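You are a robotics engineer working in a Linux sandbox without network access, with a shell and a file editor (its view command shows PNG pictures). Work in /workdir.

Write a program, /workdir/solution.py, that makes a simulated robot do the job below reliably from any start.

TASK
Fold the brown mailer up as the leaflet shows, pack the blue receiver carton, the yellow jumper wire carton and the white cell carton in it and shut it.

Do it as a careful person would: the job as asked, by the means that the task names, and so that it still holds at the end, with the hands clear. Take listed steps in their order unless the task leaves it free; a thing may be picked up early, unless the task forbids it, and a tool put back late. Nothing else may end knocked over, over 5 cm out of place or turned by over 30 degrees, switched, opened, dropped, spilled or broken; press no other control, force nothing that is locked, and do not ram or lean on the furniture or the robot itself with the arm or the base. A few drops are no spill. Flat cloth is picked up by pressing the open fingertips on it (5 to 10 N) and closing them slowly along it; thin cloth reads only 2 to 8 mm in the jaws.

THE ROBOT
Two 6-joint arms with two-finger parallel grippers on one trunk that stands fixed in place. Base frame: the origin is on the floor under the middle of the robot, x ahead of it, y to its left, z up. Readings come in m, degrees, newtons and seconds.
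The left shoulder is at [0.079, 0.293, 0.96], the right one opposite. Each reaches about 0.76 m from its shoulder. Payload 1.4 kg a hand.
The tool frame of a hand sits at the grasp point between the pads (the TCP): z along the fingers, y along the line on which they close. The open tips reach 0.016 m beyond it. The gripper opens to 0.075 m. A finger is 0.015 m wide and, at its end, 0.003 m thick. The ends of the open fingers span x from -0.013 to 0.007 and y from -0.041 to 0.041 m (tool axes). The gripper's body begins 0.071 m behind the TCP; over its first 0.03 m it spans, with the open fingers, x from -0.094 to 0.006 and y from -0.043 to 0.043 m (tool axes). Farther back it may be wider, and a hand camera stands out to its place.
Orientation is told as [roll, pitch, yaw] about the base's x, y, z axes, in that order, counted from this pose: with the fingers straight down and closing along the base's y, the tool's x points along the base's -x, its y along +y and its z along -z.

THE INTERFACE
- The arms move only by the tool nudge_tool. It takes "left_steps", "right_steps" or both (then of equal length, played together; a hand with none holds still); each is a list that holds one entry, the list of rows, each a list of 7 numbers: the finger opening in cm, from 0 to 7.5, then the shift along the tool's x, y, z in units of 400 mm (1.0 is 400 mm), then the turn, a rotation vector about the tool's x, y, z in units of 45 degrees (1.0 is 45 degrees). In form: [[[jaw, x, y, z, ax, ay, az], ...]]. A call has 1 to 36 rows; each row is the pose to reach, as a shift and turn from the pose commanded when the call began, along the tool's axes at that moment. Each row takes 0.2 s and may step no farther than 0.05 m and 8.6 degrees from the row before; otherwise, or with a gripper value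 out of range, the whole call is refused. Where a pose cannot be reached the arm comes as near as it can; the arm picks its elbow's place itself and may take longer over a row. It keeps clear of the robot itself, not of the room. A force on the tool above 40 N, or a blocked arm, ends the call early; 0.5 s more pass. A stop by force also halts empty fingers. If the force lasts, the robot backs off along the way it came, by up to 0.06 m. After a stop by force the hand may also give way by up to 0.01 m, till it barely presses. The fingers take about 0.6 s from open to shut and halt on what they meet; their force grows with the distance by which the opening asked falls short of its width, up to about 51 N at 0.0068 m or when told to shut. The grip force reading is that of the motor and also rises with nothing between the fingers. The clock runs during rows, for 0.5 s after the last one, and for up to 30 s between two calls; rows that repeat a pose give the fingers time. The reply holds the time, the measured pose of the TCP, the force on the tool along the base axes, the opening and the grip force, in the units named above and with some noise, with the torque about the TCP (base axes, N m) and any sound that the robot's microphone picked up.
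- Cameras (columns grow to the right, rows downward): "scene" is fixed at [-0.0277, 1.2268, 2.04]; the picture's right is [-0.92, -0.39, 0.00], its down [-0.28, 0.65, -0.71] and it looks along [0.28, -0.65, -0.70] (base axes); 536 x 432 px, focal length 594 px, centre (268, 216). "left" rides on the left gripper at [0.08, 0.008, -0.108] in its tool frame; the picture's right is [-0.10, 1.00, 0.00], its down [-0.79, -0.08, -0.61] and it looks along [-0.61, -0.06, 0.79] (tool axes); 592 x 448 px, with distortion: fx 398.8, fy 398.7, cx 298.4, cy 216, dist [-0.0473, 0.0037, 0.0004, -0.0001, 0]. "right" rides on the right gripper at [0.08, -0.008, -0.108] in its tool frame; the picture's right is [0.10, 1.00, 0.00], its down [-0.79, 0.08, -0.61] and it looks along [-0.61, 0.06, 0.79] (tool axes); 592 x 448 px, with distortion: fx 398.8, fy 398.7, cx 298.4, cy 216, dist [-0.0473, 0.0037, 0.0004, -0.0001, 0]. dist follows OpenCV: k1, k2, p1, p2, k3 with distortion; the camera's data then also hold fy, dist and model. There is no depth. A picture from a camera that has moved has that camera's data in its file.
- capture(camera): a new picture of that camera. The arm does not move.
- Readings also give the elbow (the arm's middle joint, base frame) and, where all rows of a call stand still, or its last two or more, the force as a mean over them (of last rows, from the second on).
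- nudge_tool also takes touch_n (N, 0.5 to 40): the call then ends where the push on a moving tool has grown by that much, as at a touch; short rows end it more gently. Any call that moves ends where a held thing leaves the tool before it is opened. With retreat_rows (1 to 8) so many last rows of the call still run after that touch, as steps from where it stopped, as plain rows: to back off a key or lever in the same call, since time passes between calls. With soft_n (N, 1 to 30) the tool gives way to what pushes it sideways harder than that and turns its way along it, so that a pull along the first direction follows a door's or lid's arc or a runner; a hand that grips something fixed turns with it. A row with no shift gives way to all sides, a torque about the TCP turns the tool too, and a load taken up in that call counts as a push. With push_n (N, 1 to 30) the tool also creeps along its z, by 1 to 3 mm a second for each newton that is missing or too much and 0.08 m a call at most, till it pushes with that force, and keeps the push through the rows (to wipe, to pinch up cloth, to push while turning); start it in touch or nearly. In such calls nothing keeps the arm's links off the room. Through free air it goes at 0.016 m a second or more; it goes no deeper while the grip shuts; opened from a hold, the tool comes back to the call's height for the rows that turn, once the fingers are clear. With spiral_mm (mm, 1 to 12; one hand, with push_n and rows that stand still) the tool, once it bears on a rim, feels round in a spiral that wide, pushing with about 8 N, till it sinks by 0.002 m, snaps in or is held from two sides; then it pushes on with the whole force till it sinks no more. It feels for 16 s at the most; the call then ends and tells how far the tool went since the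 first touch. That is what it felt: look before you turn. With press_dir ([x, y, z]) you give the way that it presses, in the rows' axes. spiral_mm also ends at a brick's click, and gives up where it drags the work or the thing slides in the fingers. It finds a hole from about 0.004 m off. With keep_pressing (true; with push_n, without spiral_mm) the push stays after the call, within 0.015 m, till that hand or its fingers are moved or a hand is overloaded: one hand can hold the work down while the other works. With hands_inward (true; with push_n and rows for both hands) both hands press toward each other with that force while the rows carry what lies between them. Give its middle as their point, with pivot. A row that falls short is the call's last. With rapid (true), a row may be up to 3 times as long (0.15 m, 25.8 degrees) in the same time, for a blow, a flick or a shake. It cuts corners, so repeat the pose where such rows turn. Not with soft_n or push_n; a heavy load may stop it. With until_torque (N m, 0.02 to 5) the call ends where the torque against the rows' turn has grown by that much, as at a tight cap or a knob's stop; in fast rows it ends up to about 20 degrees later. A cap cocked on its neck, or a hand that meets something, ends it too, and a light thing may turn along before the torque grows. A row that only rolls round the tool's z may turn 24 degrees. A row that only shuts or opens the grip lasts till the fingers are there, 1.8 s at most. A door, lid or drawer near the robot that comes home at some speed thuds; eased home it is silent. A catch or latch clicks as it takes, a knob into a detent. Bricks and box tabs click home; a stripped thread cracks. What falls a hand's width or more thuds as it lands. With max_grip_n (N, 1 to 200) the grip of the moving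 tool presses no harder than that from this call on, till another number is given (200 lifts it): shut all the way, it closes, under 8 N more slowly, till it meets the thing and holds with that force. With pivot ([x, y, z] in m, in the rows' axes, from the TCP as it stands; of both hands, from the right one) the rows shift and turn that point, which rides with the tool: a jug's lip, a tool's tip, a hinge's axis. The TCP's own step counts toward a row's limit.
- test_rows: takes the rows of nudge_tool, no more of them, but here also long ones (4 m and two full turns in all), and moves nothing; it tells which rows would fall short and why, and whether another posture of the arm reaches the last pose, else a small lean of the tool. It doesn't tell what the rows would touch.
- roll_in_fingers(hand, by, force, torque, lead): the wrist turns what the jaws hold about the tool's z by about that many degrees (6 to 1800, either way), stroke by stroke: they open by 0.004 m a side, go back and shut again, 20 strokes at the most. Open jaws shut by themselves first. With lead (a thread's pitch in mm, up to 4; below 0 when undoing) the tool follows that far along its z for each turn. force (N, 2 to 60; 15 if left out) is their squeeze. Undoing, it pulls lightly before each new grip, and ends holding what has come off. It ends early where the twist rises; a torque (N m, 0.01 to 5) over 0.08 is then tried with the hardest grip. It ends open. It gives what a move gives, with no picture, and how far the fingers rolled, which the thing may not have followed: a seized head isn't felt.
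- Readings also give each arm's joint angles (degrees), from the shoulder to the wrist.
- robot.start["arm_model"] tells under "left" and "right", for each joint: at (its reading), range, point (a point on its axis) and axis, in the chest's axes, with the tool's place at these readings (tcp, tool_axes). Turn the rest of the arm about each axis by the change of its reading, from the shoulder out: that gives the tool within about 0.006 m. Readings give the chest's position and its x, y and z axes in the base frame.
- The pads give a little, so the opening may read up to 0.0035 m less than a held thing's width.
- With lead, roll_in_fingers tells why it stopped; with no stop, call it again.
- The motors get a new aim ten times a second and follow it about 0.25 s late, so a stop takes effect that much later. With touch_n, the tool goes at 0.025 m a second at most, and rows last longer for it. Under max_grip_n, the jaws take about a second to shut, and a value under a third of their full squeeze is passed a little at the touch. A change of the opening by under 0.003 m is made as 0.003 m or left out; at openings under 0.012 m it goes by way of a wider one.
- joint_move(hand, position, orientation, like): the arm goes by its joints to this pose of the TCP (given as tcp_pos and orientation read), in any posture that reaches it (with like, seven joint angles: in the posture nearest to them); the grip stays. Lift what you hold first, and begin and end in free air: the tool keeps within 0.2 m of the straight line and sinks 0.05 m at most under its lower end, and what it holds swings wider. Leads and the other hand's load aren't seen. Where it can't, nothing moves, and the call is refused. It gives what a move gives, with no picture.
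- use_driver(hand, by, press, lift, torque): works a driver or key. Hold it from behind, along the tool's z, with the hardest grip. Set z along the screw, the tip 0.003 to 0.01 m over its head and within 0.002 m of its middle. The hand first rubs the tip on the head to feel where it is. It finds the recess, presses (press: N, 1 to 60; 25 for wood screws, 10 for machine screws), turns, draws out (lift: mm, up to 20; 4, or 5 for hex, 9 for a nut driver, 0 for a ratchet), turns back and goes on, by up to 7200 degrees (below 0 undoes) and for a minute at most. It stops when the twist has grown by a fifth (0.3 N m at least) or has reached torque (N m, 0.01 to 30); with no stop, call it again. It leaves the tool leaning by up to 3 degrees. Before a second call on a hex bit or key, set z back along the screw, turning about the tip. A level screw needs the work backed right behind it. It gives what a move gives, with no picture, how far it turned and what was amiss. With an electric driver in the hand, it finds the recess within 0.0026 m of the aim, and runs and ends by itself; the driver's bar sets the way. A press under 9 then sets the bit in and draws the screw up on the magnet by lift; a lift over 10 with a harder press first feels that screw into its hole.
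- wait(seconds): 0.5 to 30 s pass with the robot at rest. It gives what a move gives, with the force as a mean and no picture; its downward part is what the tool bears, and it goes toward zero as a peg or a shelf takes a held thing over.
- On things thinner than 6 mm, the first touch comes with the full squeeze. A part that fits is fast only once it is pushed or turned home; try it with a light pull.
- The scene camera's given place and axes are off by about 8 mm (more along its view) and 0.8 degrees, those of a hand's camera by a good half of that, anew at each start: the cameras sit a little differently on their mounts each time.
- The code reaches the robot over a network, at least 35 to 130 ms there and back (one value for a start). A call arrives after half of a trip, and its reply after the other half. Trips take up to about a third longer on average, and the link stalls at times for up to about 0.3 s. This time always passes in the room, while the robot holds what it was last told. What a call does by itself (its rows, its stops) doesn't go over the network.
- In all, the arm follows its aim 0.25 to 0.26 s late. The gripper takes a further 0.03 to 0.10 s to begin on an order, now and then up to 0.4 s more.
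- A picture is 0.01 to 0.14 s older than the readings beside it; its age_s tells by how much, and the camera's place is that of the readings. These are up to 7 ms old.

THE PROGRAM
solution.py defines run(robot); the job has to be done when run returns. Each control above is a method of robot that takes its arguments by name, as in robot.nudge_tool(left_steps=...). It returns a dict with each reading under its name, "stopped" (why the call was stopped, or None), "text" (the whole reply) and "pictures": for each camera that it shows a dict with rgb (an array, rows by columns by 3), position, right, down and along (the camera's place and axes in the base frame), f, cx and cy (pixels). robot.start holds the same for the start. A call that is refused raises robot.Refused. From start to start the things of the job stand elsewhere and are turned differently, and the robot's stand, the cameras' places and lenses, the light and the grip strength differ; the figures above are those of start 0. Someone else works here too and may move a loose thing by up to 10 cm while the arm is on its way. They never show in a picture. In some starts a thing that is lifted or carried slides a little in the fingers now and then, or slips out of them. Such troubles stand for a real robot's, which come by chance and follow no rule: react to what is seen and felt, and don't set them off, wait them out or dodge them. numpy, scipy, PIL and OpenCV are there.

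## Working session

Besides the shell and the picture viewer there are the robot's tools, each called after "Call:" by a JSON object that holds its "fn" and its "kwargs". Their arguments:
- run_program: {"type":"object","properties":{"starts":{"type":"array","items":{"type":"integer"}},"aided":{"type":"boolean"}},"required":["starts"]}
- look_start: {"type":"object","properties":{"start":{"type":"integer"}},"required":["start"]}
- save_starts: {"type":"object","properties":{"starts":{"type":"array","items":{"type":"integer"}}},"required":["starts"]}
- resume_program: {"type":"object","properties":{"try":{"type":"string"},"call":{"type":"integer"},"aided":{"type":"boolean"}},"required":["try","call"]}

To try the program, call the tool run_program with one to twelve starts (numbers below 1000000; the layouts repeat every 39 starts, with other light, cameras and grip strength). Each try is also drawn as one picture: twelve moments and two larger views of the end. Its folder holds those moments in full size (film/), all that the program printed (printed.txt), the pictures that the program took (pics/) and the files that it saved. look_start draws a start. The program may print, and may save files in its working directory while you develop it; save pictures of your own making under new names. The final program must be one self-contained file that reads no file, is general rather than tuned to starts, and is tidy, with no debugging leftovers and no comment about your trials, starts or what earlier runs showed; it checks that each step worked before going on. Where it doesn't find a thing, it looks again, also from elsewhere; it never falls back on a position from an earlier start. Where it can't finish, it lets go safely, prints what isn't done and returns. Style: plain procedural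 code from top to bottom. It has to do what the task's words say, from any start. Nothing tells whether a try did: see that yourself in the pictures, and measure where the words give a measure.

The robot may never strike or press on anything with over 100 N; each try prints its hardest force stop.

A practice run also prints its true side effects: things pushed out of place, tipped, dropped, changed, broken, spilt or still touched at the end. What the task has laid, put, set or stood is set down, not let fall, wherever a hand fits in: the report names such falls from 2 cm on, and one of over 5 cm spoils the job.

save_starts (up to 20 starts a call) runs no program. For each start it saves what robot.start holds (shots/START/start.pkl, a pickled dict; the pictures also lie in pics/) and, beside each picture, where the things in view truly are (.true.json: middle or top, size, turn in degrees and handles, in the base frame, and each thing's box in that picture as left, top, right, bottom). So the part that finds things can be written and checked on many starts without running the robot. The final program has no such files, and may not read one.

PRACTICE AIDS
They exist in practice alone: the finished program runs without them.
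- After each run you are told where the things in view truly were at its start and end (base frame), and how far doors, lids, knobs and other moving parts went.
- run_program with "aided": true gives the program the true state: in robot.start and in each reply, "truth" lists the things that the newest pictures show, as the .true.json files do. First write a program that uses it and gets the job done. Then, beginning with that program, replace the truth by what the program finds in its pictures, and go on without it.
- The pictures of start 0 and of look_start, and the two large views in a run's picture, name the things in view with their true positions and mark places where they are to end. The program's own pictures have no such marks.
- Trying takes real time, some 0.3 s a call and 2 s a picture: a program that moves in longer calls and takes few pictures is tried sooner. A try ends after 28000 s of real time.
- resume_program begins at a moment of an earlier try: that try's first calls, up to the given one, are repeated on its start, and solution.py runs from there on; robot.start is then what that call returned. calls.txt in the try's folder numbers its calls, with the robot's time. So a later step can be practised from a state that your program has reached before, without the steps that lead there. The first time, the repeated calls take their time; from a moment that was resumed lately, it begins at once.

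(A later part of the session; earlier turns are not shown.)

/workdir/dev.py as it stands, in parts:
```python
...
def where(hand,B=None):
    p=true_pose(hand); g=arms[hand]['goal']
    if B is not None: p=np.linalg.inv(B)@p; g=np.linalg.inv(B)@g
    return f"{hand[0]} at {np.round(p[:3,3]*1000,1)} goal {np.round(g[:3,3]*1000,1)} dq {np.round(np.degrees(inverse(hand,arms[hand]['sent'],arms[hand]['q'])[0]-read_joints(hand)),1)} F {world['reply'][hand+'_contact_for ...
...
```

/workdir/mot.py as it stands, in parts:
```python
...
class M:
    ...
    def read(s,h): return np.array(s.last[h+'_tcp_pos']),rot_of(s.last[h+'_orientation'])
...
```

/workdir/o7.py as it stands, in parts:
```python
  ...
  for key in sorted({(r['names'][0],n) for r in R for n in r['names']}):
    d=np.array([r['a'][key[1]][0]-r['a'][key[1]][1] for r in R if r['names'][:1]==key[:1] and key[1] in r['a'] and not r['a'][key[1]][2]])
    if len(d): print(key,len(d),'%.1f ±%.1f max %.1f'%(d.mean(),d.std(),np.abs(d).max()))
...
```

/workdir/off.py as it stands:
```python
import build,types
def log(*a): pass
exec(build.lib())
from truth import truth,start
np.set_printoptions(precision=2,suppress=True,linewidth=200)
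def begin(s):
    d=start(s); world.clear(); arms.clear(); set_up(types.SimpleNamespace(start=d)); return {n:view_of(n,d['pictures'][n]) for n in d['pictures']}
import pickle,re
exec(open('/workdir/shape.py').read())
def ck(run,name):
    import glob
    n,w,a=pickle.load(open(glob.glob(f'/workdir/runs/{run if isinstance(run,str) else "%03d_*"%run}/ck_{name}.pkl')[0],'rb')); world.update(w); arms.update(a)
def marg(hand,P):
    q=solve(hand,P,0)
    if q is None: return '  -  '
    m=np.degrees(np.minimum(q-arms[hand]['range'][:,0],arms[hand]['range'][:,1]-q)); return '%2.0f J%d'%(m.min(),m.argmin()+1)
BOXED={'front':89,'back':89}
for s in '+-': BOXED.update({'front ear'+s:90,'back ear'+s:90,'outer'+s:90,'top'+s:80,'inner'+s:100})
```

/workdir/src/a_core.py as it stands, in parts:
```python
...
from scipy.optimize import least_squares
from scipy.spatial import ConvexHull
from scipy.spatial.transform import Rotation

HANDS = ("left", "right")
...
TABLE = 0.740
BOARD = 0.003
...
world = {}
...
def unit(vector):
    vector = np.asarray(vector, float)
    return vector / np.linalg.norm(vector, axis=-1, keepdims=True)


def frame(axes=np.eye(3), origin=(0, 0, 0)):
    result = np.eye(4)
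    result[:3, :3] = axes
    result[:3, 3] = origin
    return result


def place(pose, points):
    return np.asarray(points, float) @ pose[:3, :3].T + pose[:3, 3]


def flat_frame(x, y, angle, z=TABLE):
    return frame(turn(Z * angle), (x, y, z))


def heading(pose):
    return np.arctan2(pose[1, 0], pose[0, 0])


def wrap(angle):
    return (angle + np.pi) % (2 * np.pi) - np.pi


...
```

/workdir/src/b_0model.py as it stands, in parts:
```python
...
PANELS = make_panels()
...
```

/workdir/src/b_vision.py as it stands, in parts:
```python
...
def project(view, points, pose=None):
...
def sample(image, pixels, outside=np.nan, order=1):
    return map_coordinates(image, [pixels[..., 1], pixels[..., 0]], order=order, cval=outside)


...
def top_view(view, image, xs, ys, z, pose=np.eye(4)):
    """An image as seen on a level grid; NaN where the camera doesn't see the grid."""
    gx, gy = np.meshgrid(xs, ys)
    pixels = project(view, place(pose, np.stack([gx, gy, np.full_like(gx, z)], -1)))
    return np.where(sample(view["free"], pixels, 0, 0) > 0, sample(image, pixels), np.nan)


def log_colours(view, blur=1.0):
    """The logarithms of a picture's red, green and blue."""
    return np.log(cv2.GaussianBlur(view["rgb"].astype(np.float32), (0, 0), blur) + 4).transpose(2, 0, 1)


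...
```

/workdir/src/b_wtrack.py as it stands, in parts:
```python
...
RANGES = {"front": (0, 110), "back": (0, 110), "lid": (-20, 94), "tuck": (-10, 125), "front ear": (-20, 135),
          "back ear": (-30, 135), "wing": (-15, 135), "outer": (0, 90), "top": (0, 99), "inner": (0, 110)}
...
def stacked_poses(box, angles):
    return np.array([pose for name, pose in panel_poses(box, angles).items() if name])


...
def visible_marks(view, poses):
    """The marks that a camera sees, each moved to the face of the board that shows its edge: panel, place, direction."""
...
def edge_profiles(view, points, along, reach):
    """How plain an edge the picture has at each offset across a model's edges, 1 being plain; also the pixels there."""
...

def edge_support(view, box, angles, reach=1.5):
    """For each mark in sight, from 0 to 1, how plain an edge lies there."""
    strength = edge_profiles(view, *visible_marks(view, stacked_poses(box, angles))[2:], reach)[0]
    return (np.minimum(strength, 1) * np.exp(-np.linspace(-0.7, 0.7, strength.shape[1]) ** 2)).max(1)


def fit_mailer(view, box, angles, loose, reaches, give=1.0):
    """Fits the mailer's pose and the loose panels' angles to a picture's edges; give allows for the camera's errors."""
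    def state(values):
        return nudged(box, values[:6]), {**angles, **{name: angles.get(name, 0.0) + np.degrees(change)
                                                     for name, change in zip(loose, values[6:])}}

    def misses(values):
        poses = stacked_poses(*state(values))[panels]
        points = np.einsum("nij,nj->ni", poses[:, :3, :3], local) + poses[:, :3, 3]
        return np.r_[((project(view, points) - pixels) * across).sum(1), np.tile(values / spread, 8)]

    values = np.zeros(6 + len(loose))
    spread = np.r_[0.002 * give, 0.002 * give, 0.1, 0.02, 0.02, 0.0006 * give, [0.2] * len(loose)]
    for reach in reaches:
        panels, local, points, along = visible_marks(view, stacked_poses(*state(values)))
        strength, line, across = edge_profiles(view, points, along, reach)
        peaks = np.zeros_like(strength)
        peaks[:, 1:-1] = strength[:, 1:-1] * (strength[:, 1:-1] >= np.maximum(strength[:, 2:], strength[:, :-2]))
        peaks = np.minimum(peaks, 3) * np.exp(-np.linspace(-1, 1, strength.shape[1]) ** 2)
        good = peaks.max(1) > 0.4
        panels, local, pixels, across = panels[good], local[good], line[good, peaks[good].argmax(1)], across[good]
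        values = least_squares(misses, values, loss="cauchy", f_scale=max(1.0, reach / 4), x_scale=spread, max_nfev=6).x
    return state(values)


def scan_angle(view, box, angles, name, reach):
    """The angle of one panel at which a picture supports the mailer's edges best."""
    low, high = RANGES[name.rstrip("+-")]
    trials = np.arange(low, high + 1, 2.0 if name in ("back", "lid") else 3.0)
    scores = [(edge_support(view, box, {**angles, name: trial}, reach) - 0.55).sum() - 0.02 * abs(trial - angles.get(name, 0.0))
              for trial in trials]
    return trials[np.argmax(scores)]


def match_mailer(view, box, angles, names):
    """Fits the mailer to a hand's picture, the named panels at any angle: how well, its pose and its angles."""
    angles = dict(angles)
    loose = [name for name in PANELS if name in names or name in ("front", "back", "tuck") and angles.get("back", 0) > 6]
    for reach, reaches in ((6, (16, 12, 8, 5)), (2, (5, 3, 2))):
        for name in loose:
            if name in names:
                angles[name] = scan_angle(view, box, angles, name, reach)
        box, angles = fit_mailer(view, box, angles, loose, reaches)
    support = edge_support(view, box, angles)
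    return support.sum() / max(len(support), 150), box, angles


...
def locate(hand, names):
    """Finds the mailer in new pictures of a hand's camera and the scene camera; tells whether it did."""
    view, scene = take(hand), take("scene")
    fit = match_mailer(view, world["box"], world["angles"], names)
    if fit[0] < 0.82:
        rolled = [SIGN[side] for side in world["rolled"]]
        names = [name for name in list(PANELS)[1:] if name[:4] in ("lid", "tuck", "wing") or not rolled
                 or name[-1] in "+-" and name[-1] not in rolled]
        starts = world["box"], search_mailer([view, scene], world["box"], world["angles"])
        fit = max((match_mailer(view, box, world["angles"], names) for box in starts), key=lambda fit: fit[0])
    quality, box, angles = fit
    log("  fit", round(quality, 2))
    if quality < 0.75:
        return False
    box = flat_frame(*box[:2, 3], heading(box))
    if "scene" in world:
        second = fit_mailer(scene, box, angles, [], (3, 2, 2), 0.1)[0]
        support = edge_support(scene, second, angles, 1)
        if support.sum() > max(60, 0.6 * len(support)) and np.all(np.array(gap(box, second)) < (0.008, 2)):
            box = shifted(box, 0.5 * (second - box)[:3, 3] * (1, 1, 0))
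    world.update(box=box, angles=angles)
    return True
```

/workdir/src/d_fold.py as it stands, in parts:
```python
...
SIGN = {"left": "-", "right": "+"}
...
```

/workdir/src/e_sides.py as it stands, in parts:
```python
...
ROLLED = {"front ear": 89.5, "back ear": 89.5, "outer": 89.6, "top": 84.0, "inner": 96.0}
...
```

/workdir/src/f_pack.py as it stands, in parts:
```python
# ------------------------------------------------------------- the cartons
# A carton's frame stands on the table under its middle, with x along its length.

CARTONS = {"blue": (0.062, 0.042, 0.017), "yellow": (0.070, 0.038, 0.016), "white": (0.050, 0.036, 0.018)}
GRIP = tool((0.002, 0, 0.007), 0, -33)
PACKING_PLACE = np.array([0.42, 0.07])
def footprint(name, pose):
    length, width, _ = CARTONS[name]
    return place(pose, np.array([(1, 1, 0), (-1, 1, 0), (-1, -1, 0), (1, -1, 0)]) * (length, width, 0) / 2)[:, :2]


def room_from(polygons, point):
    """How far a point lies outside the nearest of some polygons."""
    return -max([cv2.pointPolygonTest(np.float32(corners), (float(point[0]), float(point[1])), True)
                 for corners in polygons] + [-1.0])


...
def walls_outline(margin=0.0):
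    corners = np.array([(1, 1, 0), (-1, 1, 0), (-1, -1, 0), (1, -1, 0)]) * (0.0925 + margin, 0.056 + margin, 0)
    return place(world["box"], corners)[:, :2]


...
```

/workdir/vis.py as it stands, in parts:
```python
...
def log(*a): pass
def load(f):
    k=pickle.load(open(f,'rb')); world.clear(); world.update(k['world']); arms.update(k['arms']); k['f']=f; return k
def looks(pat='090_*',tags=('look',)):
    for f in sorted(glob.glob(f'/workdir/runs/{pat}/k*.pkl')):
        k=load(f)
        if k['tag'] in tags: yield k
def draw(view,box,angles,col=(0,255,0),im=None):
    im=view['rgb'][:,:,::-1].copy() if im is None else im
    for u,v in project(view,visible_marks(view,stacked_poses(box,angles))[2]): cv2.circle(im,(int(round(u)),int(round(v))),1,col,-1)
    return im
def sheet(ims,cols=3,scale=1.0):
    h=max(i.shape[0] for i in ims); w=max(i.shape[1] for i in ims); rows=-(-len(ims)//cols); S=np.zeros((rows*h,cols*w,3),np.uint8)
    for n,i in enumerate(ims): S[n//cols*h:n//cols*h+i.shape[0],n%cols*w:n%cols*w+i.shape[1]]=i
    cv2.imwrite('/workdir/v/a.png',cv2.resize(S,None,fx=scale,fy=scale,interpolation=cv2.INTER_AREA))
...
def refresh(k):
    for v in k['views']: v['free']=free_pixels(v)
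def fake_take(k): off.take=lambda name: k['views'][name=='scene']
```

```bash
cd /workdir && python3 - <<'EOF'
p='src/b_wtrack.py'; s=open(p).read()
s=s.replace('''def match_mailer(view, box, angles, names):
    """Fits the mailer to a hand's picture, the named panels at any angle: how well, its pose and its angles."""
    angles = dict(angles)
    loose = [name for name in PANELS if name in names or name in ("front", "back", "tuck") and angles.get("back", 0) > 6]
''','''def free_panels():
    """The panels that no rolled side wall holds."""
    held = [name + SIGN[hand] for hand in world["rolled"] for name in ROLLED] + ["front", "back"] * len(world["rolled"])
    return [name for name in PANELS if name not in held + ["base"]]


def match_mailer(view, box, angles, names):
    """Fits the mailer to a hand's picture, the named panels at any angle: how well, its pose and its angles."""
    angles = dict(angles)
    loose = [name for name in free_panels() if name in names or name in ("front", "back", "tuck") and angles.get("back", 0) > 6]
''')
old=s[s.index("        rolled = [SIGN[side]"):s.index("        starts = ")]
s=s.replace(old,"").replace('match_mailer(view, box, world["angles"], names) for box in starts','match_mailer(view, box, world["angles"], PANELS) for box in starts')
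open(p,'w').write(s)
EOF
cat > o8.py <<'EOF'
from vis import *
from multiprocessing import Pool
Q=[]
off.log=lambda *a: Q.append(a[-1])
def go_(f,g,names,mode):
    k2=load(g); prior=dict(k2['world']['angles']); rolled=list(k2['world']['rolled'])
    k=load(f); refresh(k); fake_take(k); t=time.time()
    if mode=='neg': world['angles']={**k['angles'],names[0]:prior[names[0]]}; world['box']=k['box']@flat_frame(0.003,-0.002,0.02,0)
    if mode=='moved':
        r=np.random.default_rng(k['n']); a=r.uniform(0,6.3); d=r.uniform(0.02,0.1); world['box']=k['box']@flat_frame(d*np.cos(a),d*np.sin(a),r.uniform(-.35,.35),0)
    ok=locate(k['views'][0]['name'],names); b=world['box']
    e=np.r_[(b-k['box'])[:2,3]*1000,np.degrees(wrap(heading(b)-heading(k['box'])))]
    return f"{mode} {f[9:-4]} {k['views'][0]['name'][0]} ok={ok} q={Q[-1]} {e} t={time.time()-t:.0f} "+' '.join(f"{n}={world['angles'].get(n,0):.0f}/{k['angles'][n]:.0f}" for n in names)
jobs=[]
for d in sys.argv[2:]:
    last={}
    for n,k in enumerate(looks(d)):
        h=k['views'][0]['name']; N=k['names']
        if sys.argv[1]=='neg' and N and h in last and N[0] in k['world']['angles'] and abs(last[h][1][N[0]]-k['angles'][N[0]])>20 and N[0][:3]!='inn': jobs.append((last[h][0],k['f'],N,'neg'))
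        if sys.argv[1]=='pos' and N and N[0][:3] in('win','lid','out'): jobs.append((k['f'],k['f'],N,'pos'))
        if sys.argv[1]=='moved' and n%4==0: jobs.append((k['f'],k['f'],N,'moved'))
        last[h]=k['f'],k['angles']
for r in Pool(2).starmap(go_,jobs): print(r.replace('/runs/090_start',''))
EOF
export OMP_NUM_THREADS=1; python3 o8.py pos 090_start37 090_start5 090_start11; python3 o8.py neg 090_start37 090_start25;  python3 o8.py moved 090_start11 090_start29
```

```text
pos runs/090_start37/k028 r ok=True q=0.98 [0.46 1.2  0.96] t=1 outer+=41/40
pos runs/090_start37/k037 l ok=True q=0.95 [1.84 0.19 0.11] t=1 outer-=42/83
pos runs/090_start37/k058 r ok=True q=0.94 [-0.16  1.51  0.72] t=2 wing+=93/95 lid=-2/-2
pos runs/090_start37/k062 l ok=True q=0.96 [ 1.36 -0.58 -0.33] t=2 wing-=89/90 lid=-2/-1
pos runs/090_start37/k073 l ok=True q=0.96 [ 2.18 -1.02  0.25] t=2 lid=94/92 tuck=84/88
pos runs/090_start5/k022 r ok=True q=0.96 [2.19 1.03 0.35] t=1 outer+=42/83
pos runs/090_start5/k031 l ok=True q=0.93 [ 1.42 -3.08 -0.48] t=1 outer-=40/82
pos runs/090_start5/k050 r ok=True q=0.92 [2.11 1.01 0.09] t=2 wing+=46/93 lid=-2/-2
pos runs/090_start5/k054 l ok=True q=0.91 [ 1.47 -2.64 -0.52] t=2 wing-=89/89 lid=-4/-1
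pos runs/090_start5/k065 l ok=True q=0.96 [ 1.44 -1.18  0.14] t=2 lid=88/82 tuck=86/96
pos runs/090_start5/k072 l ok=True q=0.96 [ 1.22 -1.21  0.22] t=2 lid=93/92 tuck=85/88
pos runs/090_start11/k025 r ok=True q=0.96 [ 1.06 -0.19 -0.09] t=1 outer+=42/84
pos runs/090_start11/k034 l ok=True q=0.95 [ 0.4  -1.32 -0.55] t=1 outer-=42/39
pos runs/090_start11/k055 r ok=True q=0.95 [ 0.9  -0.01 -0.38] t=2 wing+=96/98 lid=-1/-2
pos runs/090_start11/k059 l ok=True q=0.94 [ 0.59 -1.85 -0.29] t=2 wing-=86/88 lid=-3/-2
pos runs/090_start11/k070 l ok=True q=0.97 [ 1.56 -2.19 -0.05] t=2 lid=94/92 tuck=84/88
neg runs/090_start37/k013 r ok=True q=0.99 [-1.32 -0.17  0.07] t=1 front=-0/0 back=0/-0
neg runs/090_start37/k021 r ok=True q=0.97 [-0.45  1.56  0.36] t=2 back ear+=-10/-10 back=74/74
neg runs/090_start37/k023 r ok=True q=0.97 [-0.58  1.39  0.24] t=3 front ear+=-1/-1 back ear+=93/93 back=68/68
neg runs/090_start37/k027 r ok=True q=0.97 [0.22 1.43 1.01] t=1 outer+=-1/0
neg runs/090_start37/k032 l ok=True q=0.95 [ 2.14 -0.26  0.34] t=1 back ear-=-12/-10 back=88/88
neg runs/090_start37/k034 l ok=True q=0.95 [ 1.3  -0.97  0.19] t=2 front ear-=-3/-1 back ear-=90/88 back=88/88
neg runs/090_start37/k036 l ok=True q=0.95 [2.65 0.15 0.12] t=1 outer-=0/0
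neg runs/090_start37/k056 r ok=True q=0.96 [-0.49  1.75  0.56] t=2 wing+=-2/-0 lid=0/-0
neg runs/090_start37/k060 l ok=True q=0.96 [2.06 1.27 0.22] t=2 wing-=-0/-1 lid=-0/-1
neg runs/090_start37/k064 r ok=True q=0.98 [1.22 0.84 0.17] t=2 tuck=2/0 lid=-2/-1
neg runs/090_start37/k067 l ok=True q=0.98 [ 2.35 -0.13  0.3 ] t=2 lid=1/1 tuck=47/45
neg runs/090_start25/k014 r ok=True q=0.99 [-1.47 -0.99 -0.07] t=2 front=2/0 back=-0/-0
neg runs/090_start25/k022 r ok=True q=0.94 [-2.33  0.97  0.35] t=2 back ear+=-17/-18 back=78/78
neg runs/090_start25/k024 r ok=True q=0.94 [-2.06  0.67  0.18] t=3 front ear+=-1/-1 back ear+=100/101 back=71/71
neg runs/090_start25/k028 r ok=True q=0.91 [-1.77  1.    0.54] t=1 outer+=-0/0
neg runs/090_start25/k033 l ok=True q=0.92 [-0.57 -0.46  0.17] t=1 back ear-=-18/-17 back=89/89
neg runs/090_start25/k035 l ok=True q=0.92 [-1.44 -1.13 -0.08] t=2 front ear-=-3/-1 back ear-=90/89 back=89/89
neg runs/090_start25/k037 l ok=True q=0.92 [-0.33  0.05 -0.16] t=1 outer-=0/0
neg runs/090_start25/k055 r ok=True q=0.94 [-1.4   0.73 -0.13] t=2 wing+=-2/1 lid=0/-0
neg runs/090_start25/k059 l ok=True q=0.94 [-0.62 -0.36  0.45] t=2 wing-=2/-1 lid=-2/-1
neg runs/090_start25/k063 r ok=True q=0.96 [ 0.25 -0.34 -0.44] t=2 tuck=1/0 lid=-1/-1
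neg runs/090_start25/k066 l ok=True q=0.98 [-0.25  0.05  0.46] t=2 lid=2/1 tuck=48/47
moved runs/090_start11/k006 r ok=True q=0.99 [ 3.27 -3.17  0.11] t=18 
moved runs/090_start11/k016 r ok=True q=0.99 [ 0.31 -0.74 -0.14] t=18 front=81/81 back=65/68
moved runs/090_start11/k022 r ok=True q=0.97 [ 2.2  -1.39 -0.35] t=23 front ear+=87/89 back ear+=97/97 back=68/67
moved runs/090_start11/k029 l ok=True q=0.95 [ 0.82 -0.76 -0.1 ] t=11 
moved runs/090_start11/k037 l ok=True q=0.97 [ 1.45 -1.52 -0.07] t=0 inner-=96/93 top-=84/86 outer-=90/90
moved runs/090_start11/k055 r ok=True q=0.95 [ 1.04  0.04 -0.46] t=7 wing+=96/98 lid=-1/-2
moved runs/090_start11/k060 l ok=True q=0.97 [ 0.89 -2.25 -0.28] t=6 
moved runs/090_start11/k070 l ok=True q=0.97 [ 1.57 -2.3  -0.07] t=6 lid=94/92 tuck=84/88
moved runs/090_start29/k007 r ok=True q=0.98 [-1.07 -0.27 -0.06] t=0 
moved runs/090_start29/k015 r ok=True q=0.99 [-1.3   2.34 -0.09] t=16 
moved runs/090_start29/k023 r ok=True q=0.96 [-0.57 -0.08  0.02] t=17 
moved runs/090_start29/k030 r ok=True q=0.96 [ 0.03 -1.19  0.2 ] t=18 outer+=42/83
moved runs/090_start29/k038 l ok=True q=0.94 [1.6  0.48 0.15] t=11 front ear-=91/94 back ear-=89/88 back=88/88
moved runs/090_start29/k051 l ok=True q=0.98 [ 1.22 -0.79  0.22] t=6 
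moved runs/090_start29/k060 r ok=True q=0.95 [ 0.51  0.06 -0.33] t=8 wing+=93/94 lid=-2/-2
moved runs/090_start29/k065 l ok=True q=0.93 [ 0.49 -0.38 -0.2 ] t=6 
moved runs/090_start29/k070 l ok=True q=0.98 [0.91 0.7  0.43] t=9 lid=2/1 tuck=47/46
```

```bash
cd /workdir && cat > o9.py <<'EOF'
from vis import *
ims=[]
for f in ('090_start5/k050','090_start5/k065','090_start5/k072'):
    k=load(f'runs/{f}.pkl'); refresh(k); fake_take(k); v=k['views'][0]
    q,b,a=match_mailer(v,world['box'],world['angles'],k['names'])
    c=project(v,place(b,(0,0.0,0.06))).astype(int); sl=np.s_[max(0,c[1]-110):max(0,c[1]-110)+260,c[0]-130:c[0]+130]
    ims+=[v['rgb'][:,:,::-1][sl],draw(v,b,a)[sl]]
    print({n:t['n'] for n,t in k['truth'].items() if n[-3:] in('lid','lap')},k['n'])
    if 'k050' in f: print([(t,round(float((edge_support(v,b,{**a,'wing+':t},2)-0.55).sum()))) for t in range(0,130,6)])
sheet(ims,4,1.7)
EOF
python3 o9.py
```

```text
{'brown mailer lid': 596, 'brown mailer tuck flap': 592} 596
[(0, 122), (6, 123), (12, 124), (18, 127), (24, 126), (30, 124), (36, 126), (42, 138), (48, 136), (54, 135), (60, 133), (66, 135), (72, 136), (78, 136), (84, 139), (90, 146), (96, 144), (102, 135), (108, 135), (114, 135), (120, 135), (126, 133)]
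{'brown mailer lid': 715, 'brown mailer tuck flap': 715} 715
{'brown mailer lid': 762, 'brown mailer tuck flap': 762} 762
```

View /workdir/v/a.png

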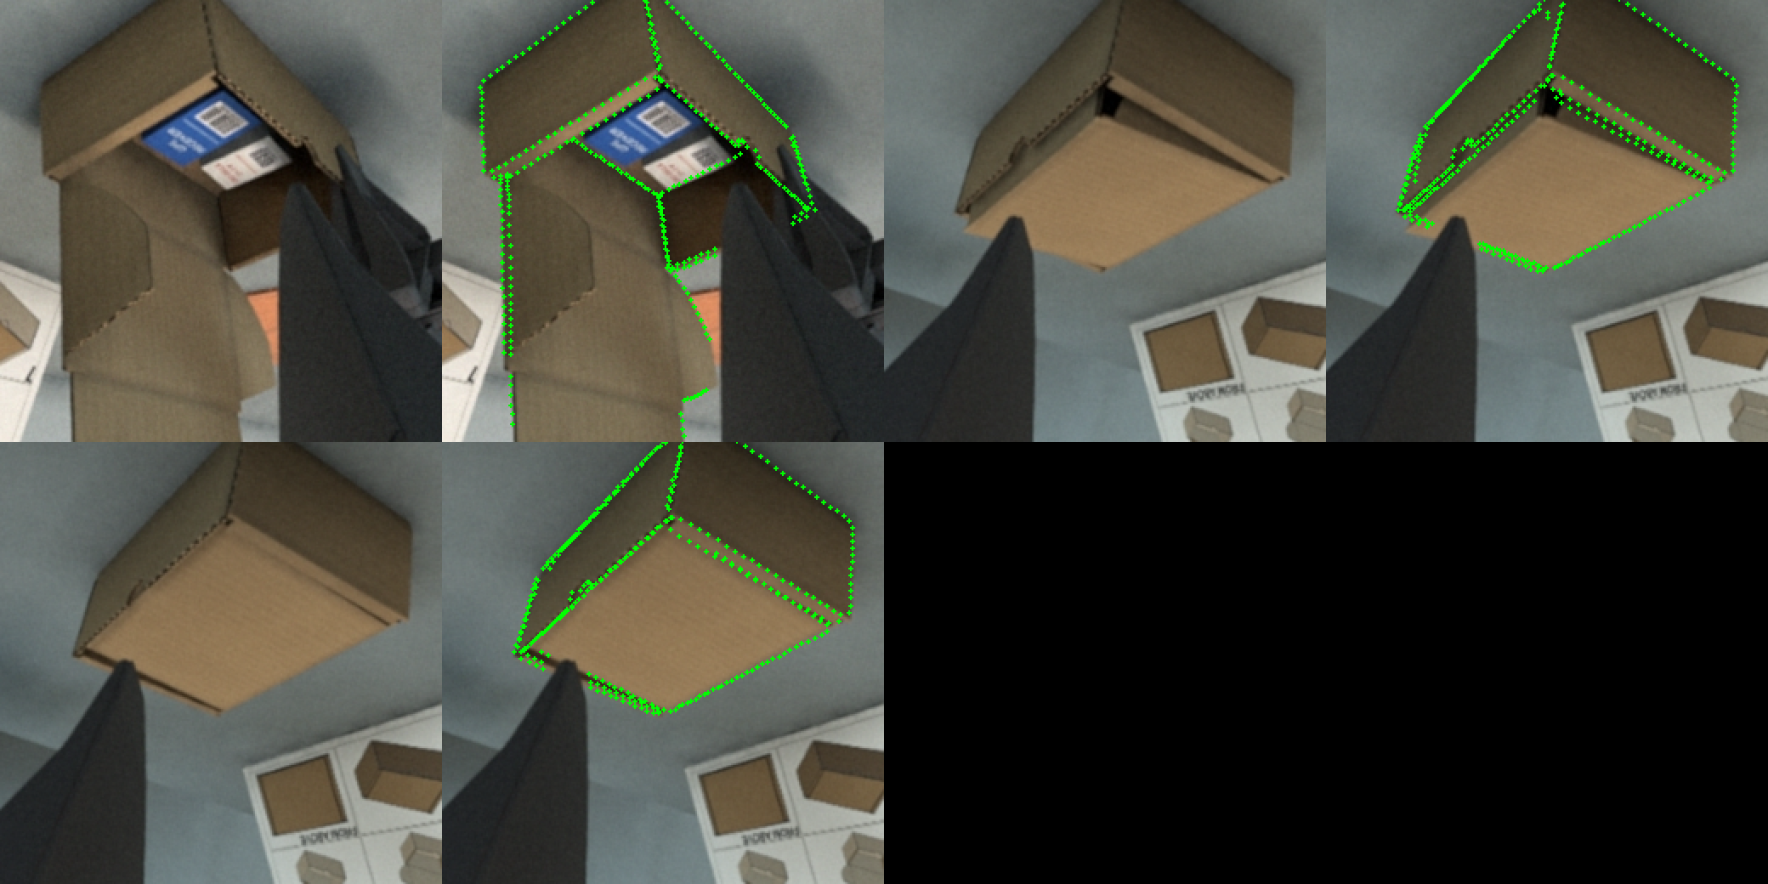

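```bash
cd /workdir && python3 - <<'EOF'
p='src/b_wtrack.py'; s=open(p).read()
old=s[s.index("def edge_support("):s.index("def fit_mailer")]
new='''def edge_support(view, box, angles, reach=1.5):
    """For each mark in sight, from 0 to 1, how plain an edge lies there; and weights that count each edge once."""
    strength, line, _ = edge_profiles(view, *visible_marks(view, stacked_poses(box, angles))[2:], reach)
    pixels = line.mean(1)
    crowding = np.exp(-cdist(pixels, pixels, "sqeuclidean") / 40).sum(1)
    return (np.minimum(strength, 1) * np.exp(-np.linspace(-0.7, 0.7, strength.shape[1]) ** 2)).max(1), 1 / crowding


'''
s=s.replace(old,new)
old=s[s.index("def scan_angle("):s.index("def free_panels")]
new='''def scan_angle(view, box, angles, name, reach):
    """The angles with one panel turned to where a picture supports the mailer's edges best."""
    def score(trial):
        support, weight = edge_support(view, box, trial, reach)
        return (support - 0.5) @ weight - 0.01 * abs(trial[name] - angles.get(name, 0.0))

    low, high = RANGES[name.rstrip("+-")]
    trials = [{**angles, name: angle} for angle in np.arange(low, high + 1, 2.0 if name in ("back", "lid") else 3.0)]
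    tucked_in = [{**trial, "tuck": 179 - trial["lid"]} for trial in trials if name == "lid" and trial["lid"] > 60]
    return max(trials + tucked_in, key=score)


'''
s=s.replace(old,new)
s=s.replace("                angles[name] = scan_angle(","                angles = scan_angle(").replace("    angles = dict(angles)\n    loose","    loose")
s=s.replace('''    support = edge_support(view, box, angles)
    return support.sum() / max(len(support), 150), box, angles''','''    support, weight = edge_support(view, box, angles)
    return support @ weight / max(weight.sum(), 60), box, angles''')
s=s.replace("support = edge_support(scene, second, angles, 1)","support = edge_support(scene, second, angles, 1)[0]")
open(p,'w').write(s)
p='src/a_core.py'; s=open(p).read(); s=s.replace("from scipy.spatial import ConvexHull\n","from scipy.spatial import ConvexHull\nfrom scipy.spatial.distance import cdist\n"); open(p,'w').write(s)
EOF
sed -i "s/ and not r\['a'\]\[key\[1\]\]\[2\]/ and not (r['a'][key[1]][2] and key[0][:3]=='out') and key[0][:3]!='inn'/" o7.py
export OMP_NUM_THREADS=1; python3 o7.py; python3 o8.py pos '09[012]_*' | grep -E "wing|lid" | cut -d' ' -f2,5,10- | tr '\n' ';'; echo; python3 o8.py neg 090_start5 090_start29 | sed -E 's/.*t=[0-9]+//' | tr '\n' ';'
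```

```text
1 right 26 [-0.54 -0.83  0.11] [1.04 1.51 0.42] [2.82 4.22 1.03]
0 left 114 [ 1.16 -1.07 -0.06] [1.08 1.12 0.33] [3.84 5.32 0.92]
0 right 76 [0.41 0.17 0.1 ] [1.41 0.91 0.31] [4.6  2.39 0.96]
quality [0.83 0.84 0.94 0.97] time [ 0.55 23.4 ]
('back', 'back') 16 -0.2 ±0.3 max 0.8
('back ear+', 'back') 8 0.2 ±0.2 max 0.4
('back ear+', 'back ear+') 8 -0.2 ±0.8 max 1.3
('back ear-', 'back') 8 -0.3 ±0.1 max 0.5
('back ear-', 'back ear-') 8 1.7 ±0.5 max 2.5
('front', 'back') 8 -1.0 ±0.8 max 2.2
('front', 'front') 8 -1.1 ±0.4 max 1.7
('front ear+', 'back') 8 0.2 ±0.1 max 0.4
('front ear+', 'back ear+') 8 -0.5 ±0.3 max 1.1
('front ear+', 'front ear+') 8 -2.6 ±0.6 max 3.6
('front ear-', 'back') 8 -0.1 ±0.0 max 0.2
('front ear-', 'back ear-') 8 0.7 ±1.9 max 2.7
('front ear-', 'front ear-') 8 -2.6 ±0.2 max 2.9
('lid', 'lid') 8 1.2 ±1.1 max 2.5
('lid', 'tuck') 8 -1.2 ±2.7 max 4.0
('tuck', 'lid') 5 0.9 ±0.5 max 1.7
('tuck', 'tuck') 5 0.8 ±0.2 max 1.0
('wing+', 'lid') 5 0.1 ±0.3 max 0.4
('wing+', 'wing+') 5 -1.4 ±0.4 max 2.0
('wing-', 'lid') 5 -1.0 ±1.0 max 2.2
('wing-', 'wing-') 5 -1.1 ±1.4 max 3.3
090_start12/k048.pkl left 0.99 [ 1.82 -5.3  -0.88] {}
090_start12/k051.pkl left 0.99 [ 1.86 -5.32 -0.89] {}
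090_start5/k056.pkl right 0.98 [ 4.6   0.25 -0.25] {}
runs/090_start11/k055 q=0.95 -0.38] t=2 wing+=96/98 lid=-1/-2;runs/090_start11/k059 q=0.95 t=2 wing-=86/88 lid=-3/-2;runs/090_start11/k070 q=0.97 -0.06] t=2 lid=94/92 tuck=84/88;runs/090_start25/k057 q=0.92 0.18] t=4 wing+=96/97 lid=-1/-2;runs/090_start25/k061 q=0.94 wing-=94/94 lid=-3/-1;runs/090_start25/k072 q=0.97 t=2 lid=94/92 tuck=84/88;runs/090_start29/k060 q=0.96 t=2 wing+=93/94 lid=-2/-2;runs/090_start29/k064 q=0.94 t=3 wing-=87/91 lid=-1/-1;runs/090_start29/k069 q=0.98  0.42] t=2 lid=2/1 tuck=47/46;runs/090_start29/k070 q=0.98 lid=2/1 tuck=47/46;runs/090_start29/k071 q=0.98 0.18] t=2 lid=2/1 tuck=47/46;runs/090_start37/k058 q=0.95  0.73] t=2 wing+=93/95 lid=-2/-2;runs/090_start37/k062 q=0.97 t=2 wing-=89/90 lid=-2/-1;runs/090_start37/k073 q=0.94  0.24] t=2 lid=93/92 tuck=84/88;runs/090_start5/k050 q=0.95 1.1  -0.01] t=2 wing+=92/93 lid=-1/-2;runs/090_start5/k054 q=0.92 t=3 wing-=89/89 lid=-4/-1;runs/090_start5/k065 q=0.99  0.18] t=2 lid=82/82 tuck=99/96;runs/090_start5/k072 q=0.95 0.23] t=2 lid=93/92 tuck=84/88;runs/091_start6/k019 q=0.95  -0.17] t=2 wing+=95/96 lid=-2/-2;runs/091_start6/k023 q=0.96 t=3 wing-=87/90 lid=-2/-1;runs/091_start6/k034 q=0.96 0.18] t=2 lid=93/91 tuck=84/88;runs/092_start29/k007 q=0.97 0.59] t=2 lid=93/92 tuck=85/88;
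/0 back=0/-0; back ear+=-10/-10 back=74/73; front ear+=0/-1 back ear+=93/94 back=67/66; back=67/66; outer+=-0/0; back ear-=-13/-10 back=88/88; front ear-=-4/-1 back ear-=89/88 back=88/88; outer-=1/0; wing+=126/-0 lid=62/0; wing-=-2/-0 lid=-0/-1; tuck=1/1 lid=-1/-1; lid=1/1 tuck=46/44;/0 back=-0/-0; back ear+=-13/-13 back=74/74; front ear+=-3/-1 back ear+=93/93 back=66/66; back=66/66; outer+=0/0; back ear-=-13/-12 back=88/88; front ear-=-3/-1 back ear-=89/88 back=88/88; outer-=0/0; wing+=-1/1 lid=-0/-0; wing-=-2/0 lid=1/-1; tuck=3/0 lid=-1/-1;
```

```bash
cd /workdir && python3 - <<'EOF'
p='src/b_wtrack.py'; s=open(p).read()
old=s[s.index("    for reach, reaches in ((6"):s.index("    support, weight = edge_support(view, box, angles)\n")]
new='''    box, angles = fit_mailer(view, box, angles, loose, (16, 12, 8, 5, 3))
    for reach, reaches in ((3, (8, 5, 3)), (2, (4, 2))):
        for name in names:
            if name in loose:
                angles = scan_angle(view, box, angles, name, reach)
        box, angles = fit_mailer(view, box, angles, loose, reaches)
'''
s=s.replace(old,new); open(p,'w').write(s)
EOF
export OMP_NUM_THREADS=1; python3 o7.py | grep -v "ear.', 'back'"; python3 o8.py neg '090_start5' 090_start6 090_start11 090_start29 | sed -E 's/.*q=([0-9.]+).*t=[0-9]+/\1/' | tr '\n' ';'
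```

```text
1 right 26 [-0.53 -0.79  0.1 ] [1.04 1.52 0.41] [2.81 4.21 1.  ]
0 left 114 [ 1.19 -1.14 -0.08] [1.09 1.16 0.34] [3.85 5.49 0.95]
0 right 76 [0.51 0.24 0.1 ] [1.32 0.9  0.33] [4.76 2.33 1.06]
quality [0.83 0.85 0.94 0.97] time [ 1.25 24.48]
('back', 'back') 16 -0.1 ±0.3 max 0.8
('back ear+', 'back ear+') 8 -0.1 ±0.8 max 1.4
('back ear-', 'back ear-') 8 1.7 ±0.4 max 2.1
('front', 'back') 8 -0.9 ±0.7 max 2.3
('front', 'front') 8 -1.2 ±0.5 max 2.3
('front ear+', 'back ear+') 8 -0.6 ±0.3 max 1.0
('front ear+', 'front ear+') 8 -2.7 ±0.4 max 3.4
('front ear-', 'back ear-') 8 -0.4 ±2.2 max 2.7
('front ear-', 'front ear-') 8 -2.6 ±0.3 max 3.1
('lid', 'lid') 8 1.1 ±1.1 max 2.5
('lid', 'tuck') 8 -1.2 ±2.8 max 4.1
('tuck', 'lid') 5 0.8 ±0.5 max 1.6
('tuck', 'tuck') 5 0.8 ±0.2 max 1.0
('wing+', 'lid') 5 0.1 ±0.2 max 0.3
('wing+', 'wing+') 5 -1.3 ±0.5 max 2.0
('wing-', 'lid') 5 -1.1 ±1.1 max 2.3
('wing-', 'wing-') 5 -0.5 ±0.8 max 1.2
090_start12/k048.pkl left 0.99 [ 1.88 -5.49 -0.89] {}
090_start12/k051.pkl left 0.99 [ 1.92 -5.47 -0.91] {}
090_start5/k056.pkl right 0.98 [ 4.76  0.5  -0.23] {}
0.99/0 back=0/-0;0.97 back ear+=-10/-10 back=74/73;0.97 front ear+=0/-1 back ear+=93/94 back=67/66;0.96 back=67/66;0.96 outer+=-0/0;0.94 back ear-=-13/-10 back=88/88;0.93 front ear-=-4/-1 back ear-=89/88 back=88/88;0.92 outer-=1/0;0.98 wing+=-2/-0 lid=1/0;0.93 wing-=-0/-0 lid=-2/-1;0.98 tuck=1/1 lid=-1/-1;0.97 lid=1/1 tuck=46/44;0.99/-0 back=-0/-0;0.95 back ear+=-13/-11 back=75/74;0.96 front ear+=-3/-1 back ear+=94/95 back=68/68;0.94 outer+=-0/0;0.96 back ear-=-12/-11 back=88/88;0.96 front ear-=-3/-1 back ear-=90/88 back=88/88;0.95 outer-=-0/0;0.98 front=-0/-0 back=-0/0;0.95 back ear+=-11/-12 back=70/71;0.98 front ear+=-2/-1 back ear+=98/97 back=67/67;0.97 back=67/67;0.96 outer+=0/0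;0.97 back ear-=-14/-12 back=88/88;0.95 front ear-=-2/-1 back ear-=88/87 back=88/88;0.95 outer-=0/0;0.97 wing+=-2/0 lid=0/-0;0.97 wing-=2/-0 lid=-1/-1;0.98 tuck=2/0 lid=-2/-1;0.97 lid=1/2 tuck=48/47;0.98/0 back=-0/-0;0.97 back ear+=-13/-13 back=74/74;0.97 front ear+=-3/-1 back ear+=93/93 back=66/66;0.96 back=66/66;0.95 outer+=0/0;0.96 back ear-=-13/-12 back=88/88;0.96 front ear-=-3/-1 back ear-=90/88 back=88/88;0.95 outer-=0/0;0.98 wing+=-1/1 lid=-0/-0;0.94 wing-=-1/0 lid=0/-1;0.98 tuck=2/0 lid=-1/-1;
```

```bash
cd /workdir && cat > src/b_xcarton.py <<'EOF'
# ----------------------------------------------------- finding the cartons
# A carton's frame stands on the table under its middle, with x along its length.

CARTONS = {"blue": (0.062, 0.042, 0.017), "yellow": (0.070, 0.038, 0.016), "white": (0.050, 0.036, 0.018)}


def carton_planes(view, name):
    """An image that steps up by 1 or more into a carton of this colour, and one that is 1 on what such a top shows."""
    red, green, blue = log_colours(view, 0.8)
    if name == "white":
        grey, tint = (red + green + blue) / 3, np.abs(cv2.blur(red - blue, (3, 3)))
        printed = cv2.blur(np.float32(cv2.morphologyEx(grey, cv2.MORPH_BLACKHAT, np.ones((9, 9))) > 0.15), (7, 7))
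        return (grey - 2 * np.maximum(tint - 0.2, 0)) / 0.1, np.where(tint < 0.45, np.minimum(printed * 10, 2), -2.0)
    colour = blue - red if name == "blue" else np.minimum(red, green) - blue
    return colour / 0.3, np.where(colour > 0.7, 2.0, 0.0)


def match_carton(view, name, floor, middle, reach, cell, angles):
    """The best place for a carton on a floor round about a point, and the share of its outline that the picture shows."""
    length, width, height = CARTONS[name]
    half, count = np.round(np.array([width, length]) / 2 / cell).astype(int), round(reach / cell)
    near, far = max(1, round(0.0015 / cell)), round(0.004 / cell)
    margin = half.max() + far
    steps = cell * np.arange(-count - margin, count + margin + 1)
    plane, marks = carton_planes(view, name)
    best = (0.0, None)
    for angle in angles:
        pose = flat_frame(*middle, angle, floor)
        eye = place(np.linalg.inv(pose), view["pose"][:3, 3])
        top, foot = (top_view(view, plane, steps, steps, z, pose) for z in (height, height * (name == "white")))
        score = 0
        for axis in (0, 1):
            for side in (1, -1):
                def falls(image):
                    fall = np.roll(image, side * near, axis) - np.maximum(*(np.roll(image, -side * k, axis) for k in (near, far)))
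                    return np.nan_to_num(fall / (0.5 + np.abs(fall)))

                facing = np.expand_dims(side * (eye[1 - axis] - steps) > 0, 1 - axis)
                strip = (2 * half[1] + 1, 1) if axis == 0 else (1, 2 * half[0] + 1)
                score = score + np.roll(cv2.blur(np.where(facing, falls(foot), falls(top)), strip), -side * half[axis], axis) / 4
        inside = cv2.blur(np.nan_to_num(top_view(view, marks, steps, steps, height, pose)), tuple(2 * half[::-1] - 1))
        score = (score * np.clip(inside / 0.4, 0, 1))[margin:-margin, margin:-margin]
        _, value, _, (i, j) = cv2.minMaxLoc(score)
        if value > best[0]:
            best = value, pose @ frame(origin=(steps[margin + i], steps[margin + j], 0))
    return best


def spot_carton(view, name, middle, reach, floor=TABLE, least=0.5):
    """A carton's pose from a picture, or None."""
    score, pose = match_carton(view, name, floor, middle, reach, 0.002, np.radians(np.arange(0, 180, 6)))
    log("  coarse", name, round(score, 2))
    if score < 0.6 * least:
        return None
    score, pose = match_carton(view, name, floor, pose[:2, 3], 0.005, 0.0005, heading(pose) + np.radians(np.arange(-6, 7)))
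    log("  carton", name, round(score, 2))
    return pose if score > least else None
EOF
python3 - <<'EOF'
p='/workdir/src/f_pack.py'; s=open(p).read()
s=s.replace('''# ------------------------------------------------------------- the cartons
# A carton's frame stands on the table under its middle, with x along its length.

CARTONS = {"blue": (0.062, 0.042, 0.017), "yellow": (0.070, 0.038, 0.016), "white": (0.050, 0.036, 0.018)}
''','''# ------------------------------------------------------ moving the cartons

''')
open(p,'w').write(s)
EOF
cat > o10.py <<'EOF'
from vis import *
from multiprocessing import Pool
Q=[]
off.log=lambda *a: Q.append(a[-1])
def one(f):
    k=load(f); out=[]
    if k['tag'] not in ('search','carton'): return out
    refresh(k); v=k['views'][0]; C=v['pose']; ray=C[:3,:3]@unit([0,-0.2,1]); mid=(C[:3,3]+ray*(TABLE-C[2,3])/ray[2])[:2]
    for n,T in k['cartons'].items():
        t=[x for m,x in k['truth'].items() if m.startswith(n)][0]; inbox=t['centre'][2]>0.7498 and room_from([walls_outline()],T[:2,3])<0
        if inbox and n!=k.get('name'): continue
        ft=np.c_[footprint(n,T),np.full(4,TABLE+0.017)]; P=np.vstack([a+(b-a)*s for a,b in zip(ft,np.roll(ft,1,0)) for s in np.linspace(0,1,6)])
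        vis=(sample(v['free'],project(v,P),0,0)>0).mean(); t0=time.time()
        p=spot_carton(v,n,T[:2,3]+0.01 if inbox else mid,0.03 if inbox else 0.18,TABLE+BOARD*inbox,0.1)
        e=np.full(3,np.nan)
        if p is not None: d=np.linalg.inv(T)@p; e=np.r_[d[:2,3]*1000,(np.degrees(heading(d))+90)%180-90]
        out.append(dict(f=f,n=n,tag=k['tag'],own=n==k.get('name'),inbox=inbox,vis=vis,q=Q[-1],e=e,t=time.time()-t0,age=k['n']-t['n'],dist=np.linalg.norm(C[:3,3]-T[:3,3])))
    return out
if __name__=='__main__':
  R=sum(Pool(2).map(one,sorted(glob.glob(f'runs/{sys.argv[1] if len(sys.argv)>1 else "09[01]_*"}/k*.pkl'))),[]); pickle.dump(R,open('o10.pkl','wb'))
  print('time',np.mean([r['t'] for r in R]))
  for n in CARTONS:
    for label,sel in (('own',lambda r:r['own'] and not r['inbox']),('inbox',lambda r:r['inbox']),('other',lambda r:not r['own'] and r['vis']>0.95 and r['dist']<0.4)):
        S=[r for r in R if r['n']==n and sel(r)]; G=[r for r in S if np.abs(r['e']).max()<8]; E=np.array([r['e'] for r in G]).reshape(-1,3)
        print(n,label,len(G),'/',len(S),'q',np.percentile([r['q'] for r in G] or [0],[0,20,50]),'rms',np.sqrt((E**2).mean(0)),[(r['f'][14:-4],r['q'],np.round(r['e']).tolist()) for r in S if not np.abs(r['e']).max()<8][:4])
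    print('   wrong:',sorted([(round(r['q'],2),r['f'][14:-4],round(float(r['vis']),1),np.round(r['e']).tolist()) for r in R if r['n']==n and np.abs(r['e']).max()>8])[::-1][:5])
EOF
OMP_NUM_THREADS=1 python3 o10.py | sed 's/np.float64//g'
```

```text
time 1.5292292108902565
blue own 15 / 28 q [0.17 0.65 0.79] rms [5.5  3.39 0.56] [('12/k038', 0.62, [10.0, -0.0, -1.0]), ('6/k049', 0.52, [15.0, -2.0, 6.0]), ('6/k050', 0.53, [15.0, -2.0, 6.0]), ('6/k051', 0.61, [15.0, -2.0, 1.0])]
blue inbox 6 / 8 q [0.2  0.41 0.43] rms [3.56 2.91 1.65] [('19/k043', 0.27, [-14.0, -8.0, -90.0]), ('37/k049', 0.2, [-10.0, -1.0, -88.0])]
blue other 3 / 5 q [0.77 0.77 0.78] rms [4.64 6.   0.57] [('29/k002', 0.82, [-9.0, -2.0, -1.0]), ('6/k003', 0.71, [9.0, 4.0, -1.0])]
   wrong: [(0.82, '29/k002', 1.0, [-9.0, -2.0, -1.0]), (0.71, '6/k003', 1.0, [9.0, 4.0, -1.0]), (0.62, '12/k038', 1.0, [10.0, -0.0, -1.0]), (0.61, '6/k056', 0.8, [15.0, -2.0, -0.0]), (0.61, '6/k051', 0.8, [15.0, -2.0, 1.0])]
yellow own 10 / 26 q [0.61 0.63 0.68] rms [4.11 4.73 0.3 ] [('19/k051', 0.14, [-57.0, 45.0, -61.0]), ('19/k052', 0.14, [-59.0, 45.0, -62.0]), ('19/k054', 0.14, [-55.0, 48.0, -66.0]), ('19/k056', 0.13, [-58.0, 45.0, -62.0])]
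yellow inbox 8 / 8 q [0.38 0.39 0.41] rms [4.94 2.25 1.32] []
yellow other 2 / 5 q [0.83 0.83 0.83] rms [5.29 6.15 0.23] [('12/k038', 0.6, [-9.0, -7.0, 0.0]), ('25/k002', 0.84, [-8.0, -4.0, -0.0]), ('6/k001', 0.82, [-1.0, 8.0, 0.0])]
   wrong: [(0.86, '29/k004', 1.0, [-4.0, 8.0, 1.0]), (0.85, '6/k004', 1.0, [-2.0, 8.0, 0.0]), (0.85, '25/k004', 1.0, [-8.0, -2.0, 1.0]), (0.84, '25/k002', 1.0, [-8.0, -4.0, -0.0]), (0.82, '6/k001', 1.0, [-1.0, 8.0, 0.0])]
white own 14 / 28 q [0.77 0.87 0.89] rms [4.18 4.94 0.58] [('12/k045', 0.07, [nan, nan, nan]), ('12/k046', 0.1, [264.0, -87.0, -6.0]), ('12/k047', 0.08, [nan, nan, nan]), ('12/k049', 0.07, [nan, nan, nan])]
white inbox 1 / 8 q [0.51 0.51 0.51] rms [7.98 0.76 1.77] [('11/k041', 0.52, [-22.0, -4.0, 87.0]), ('19/k049', 0.63, [9.0, 2.0, -89.0]), ('25/k045', 0.55, [10.0, 3.0, 89.0]), ('29/k056', 0.68, [-12.0, 3.0, -88.0])]
white other 6 / 7 q [0.84 0.87 0.89] rms [3.66 5.52 0.62] [('29/k003', 0.89, [6.0, -8.0, -0.0])]
   wrong: [(0.93, '25/k005', 1.0, [-4.0, 9.0, 1.0]), (0.89, '29/k003', 1.0, [6.0, -8.0, -0.0]), (0.86, '29/k004', 0.8, [1.0, -13.0, 1.0]), (0.82, '25/k002', 0.8, [-8.0, 5.0, -1.0]), (0.8, '6/k043', 1.0, [8.0, -2.0, 1.0])]
```

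```bash
cd /workdir && cat > o11.py <<'EOF'
from vis import *
ims=[]
for arg in sys.argv[1:]:
    f,n=arg.split(':'); k=load(f'runs/{f}.pkl'); refresh(k); v=k['views'][0]; T=k['cartons'][n]; im=v['rgb'][:,:,::-1].copy()
    p=spot_carton(v,n,T[:2,3],0.04,TABLE,0.05); print(arg,[t for m,t in k['truth'].items() if m.startswith(n)][0],k['n'])
    for P,col in ((T,(0,255,0)),(p,(0,0,255))):
        if P is not None: cv2.polylines(im,[project(v,np.c_[footprint(n,P),np.full(4,TABLE+CARTONS[n][2])]).round().astype(np.int32)],True,col,1)
    ims.append(im)
sheet(ims,3,0.9)
EOF
python3 o11.py 090_start29/k002:blue 090_start25/k005:white 090_start6/k049:blue
```

```text
090_start29/k002:blue {'name': 'blue receiver carton', 'centre': [0.327, -0.177, 0.748], 'size': [0.042, 0.062, 0.017], 'yaw': -70.0, 'tilt': 0, 'foot_top_z': [0.74, 0.757], 'n': 37} 37
090_start25/k005:white {'name': 'white cell carton', 'centre': [0.337, -0.149, 0.749], 'size': [0.036, 0.05, 0.018], 'yaw': -5.0, 'tilt': 0, 'foot_top_z': [0.74, 0.758], 'n': 64} 64
090_start6/k049:blue {'name': 'blue receiver carton', 'centre': [0.699, -0.058, 0.748], 'size': [0.042, 0.062, 0.017], 'yaw': 132.0, 'tilt': 0, 'foot_top_z': [0.74, 0.757], 'n': 591} 591
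```

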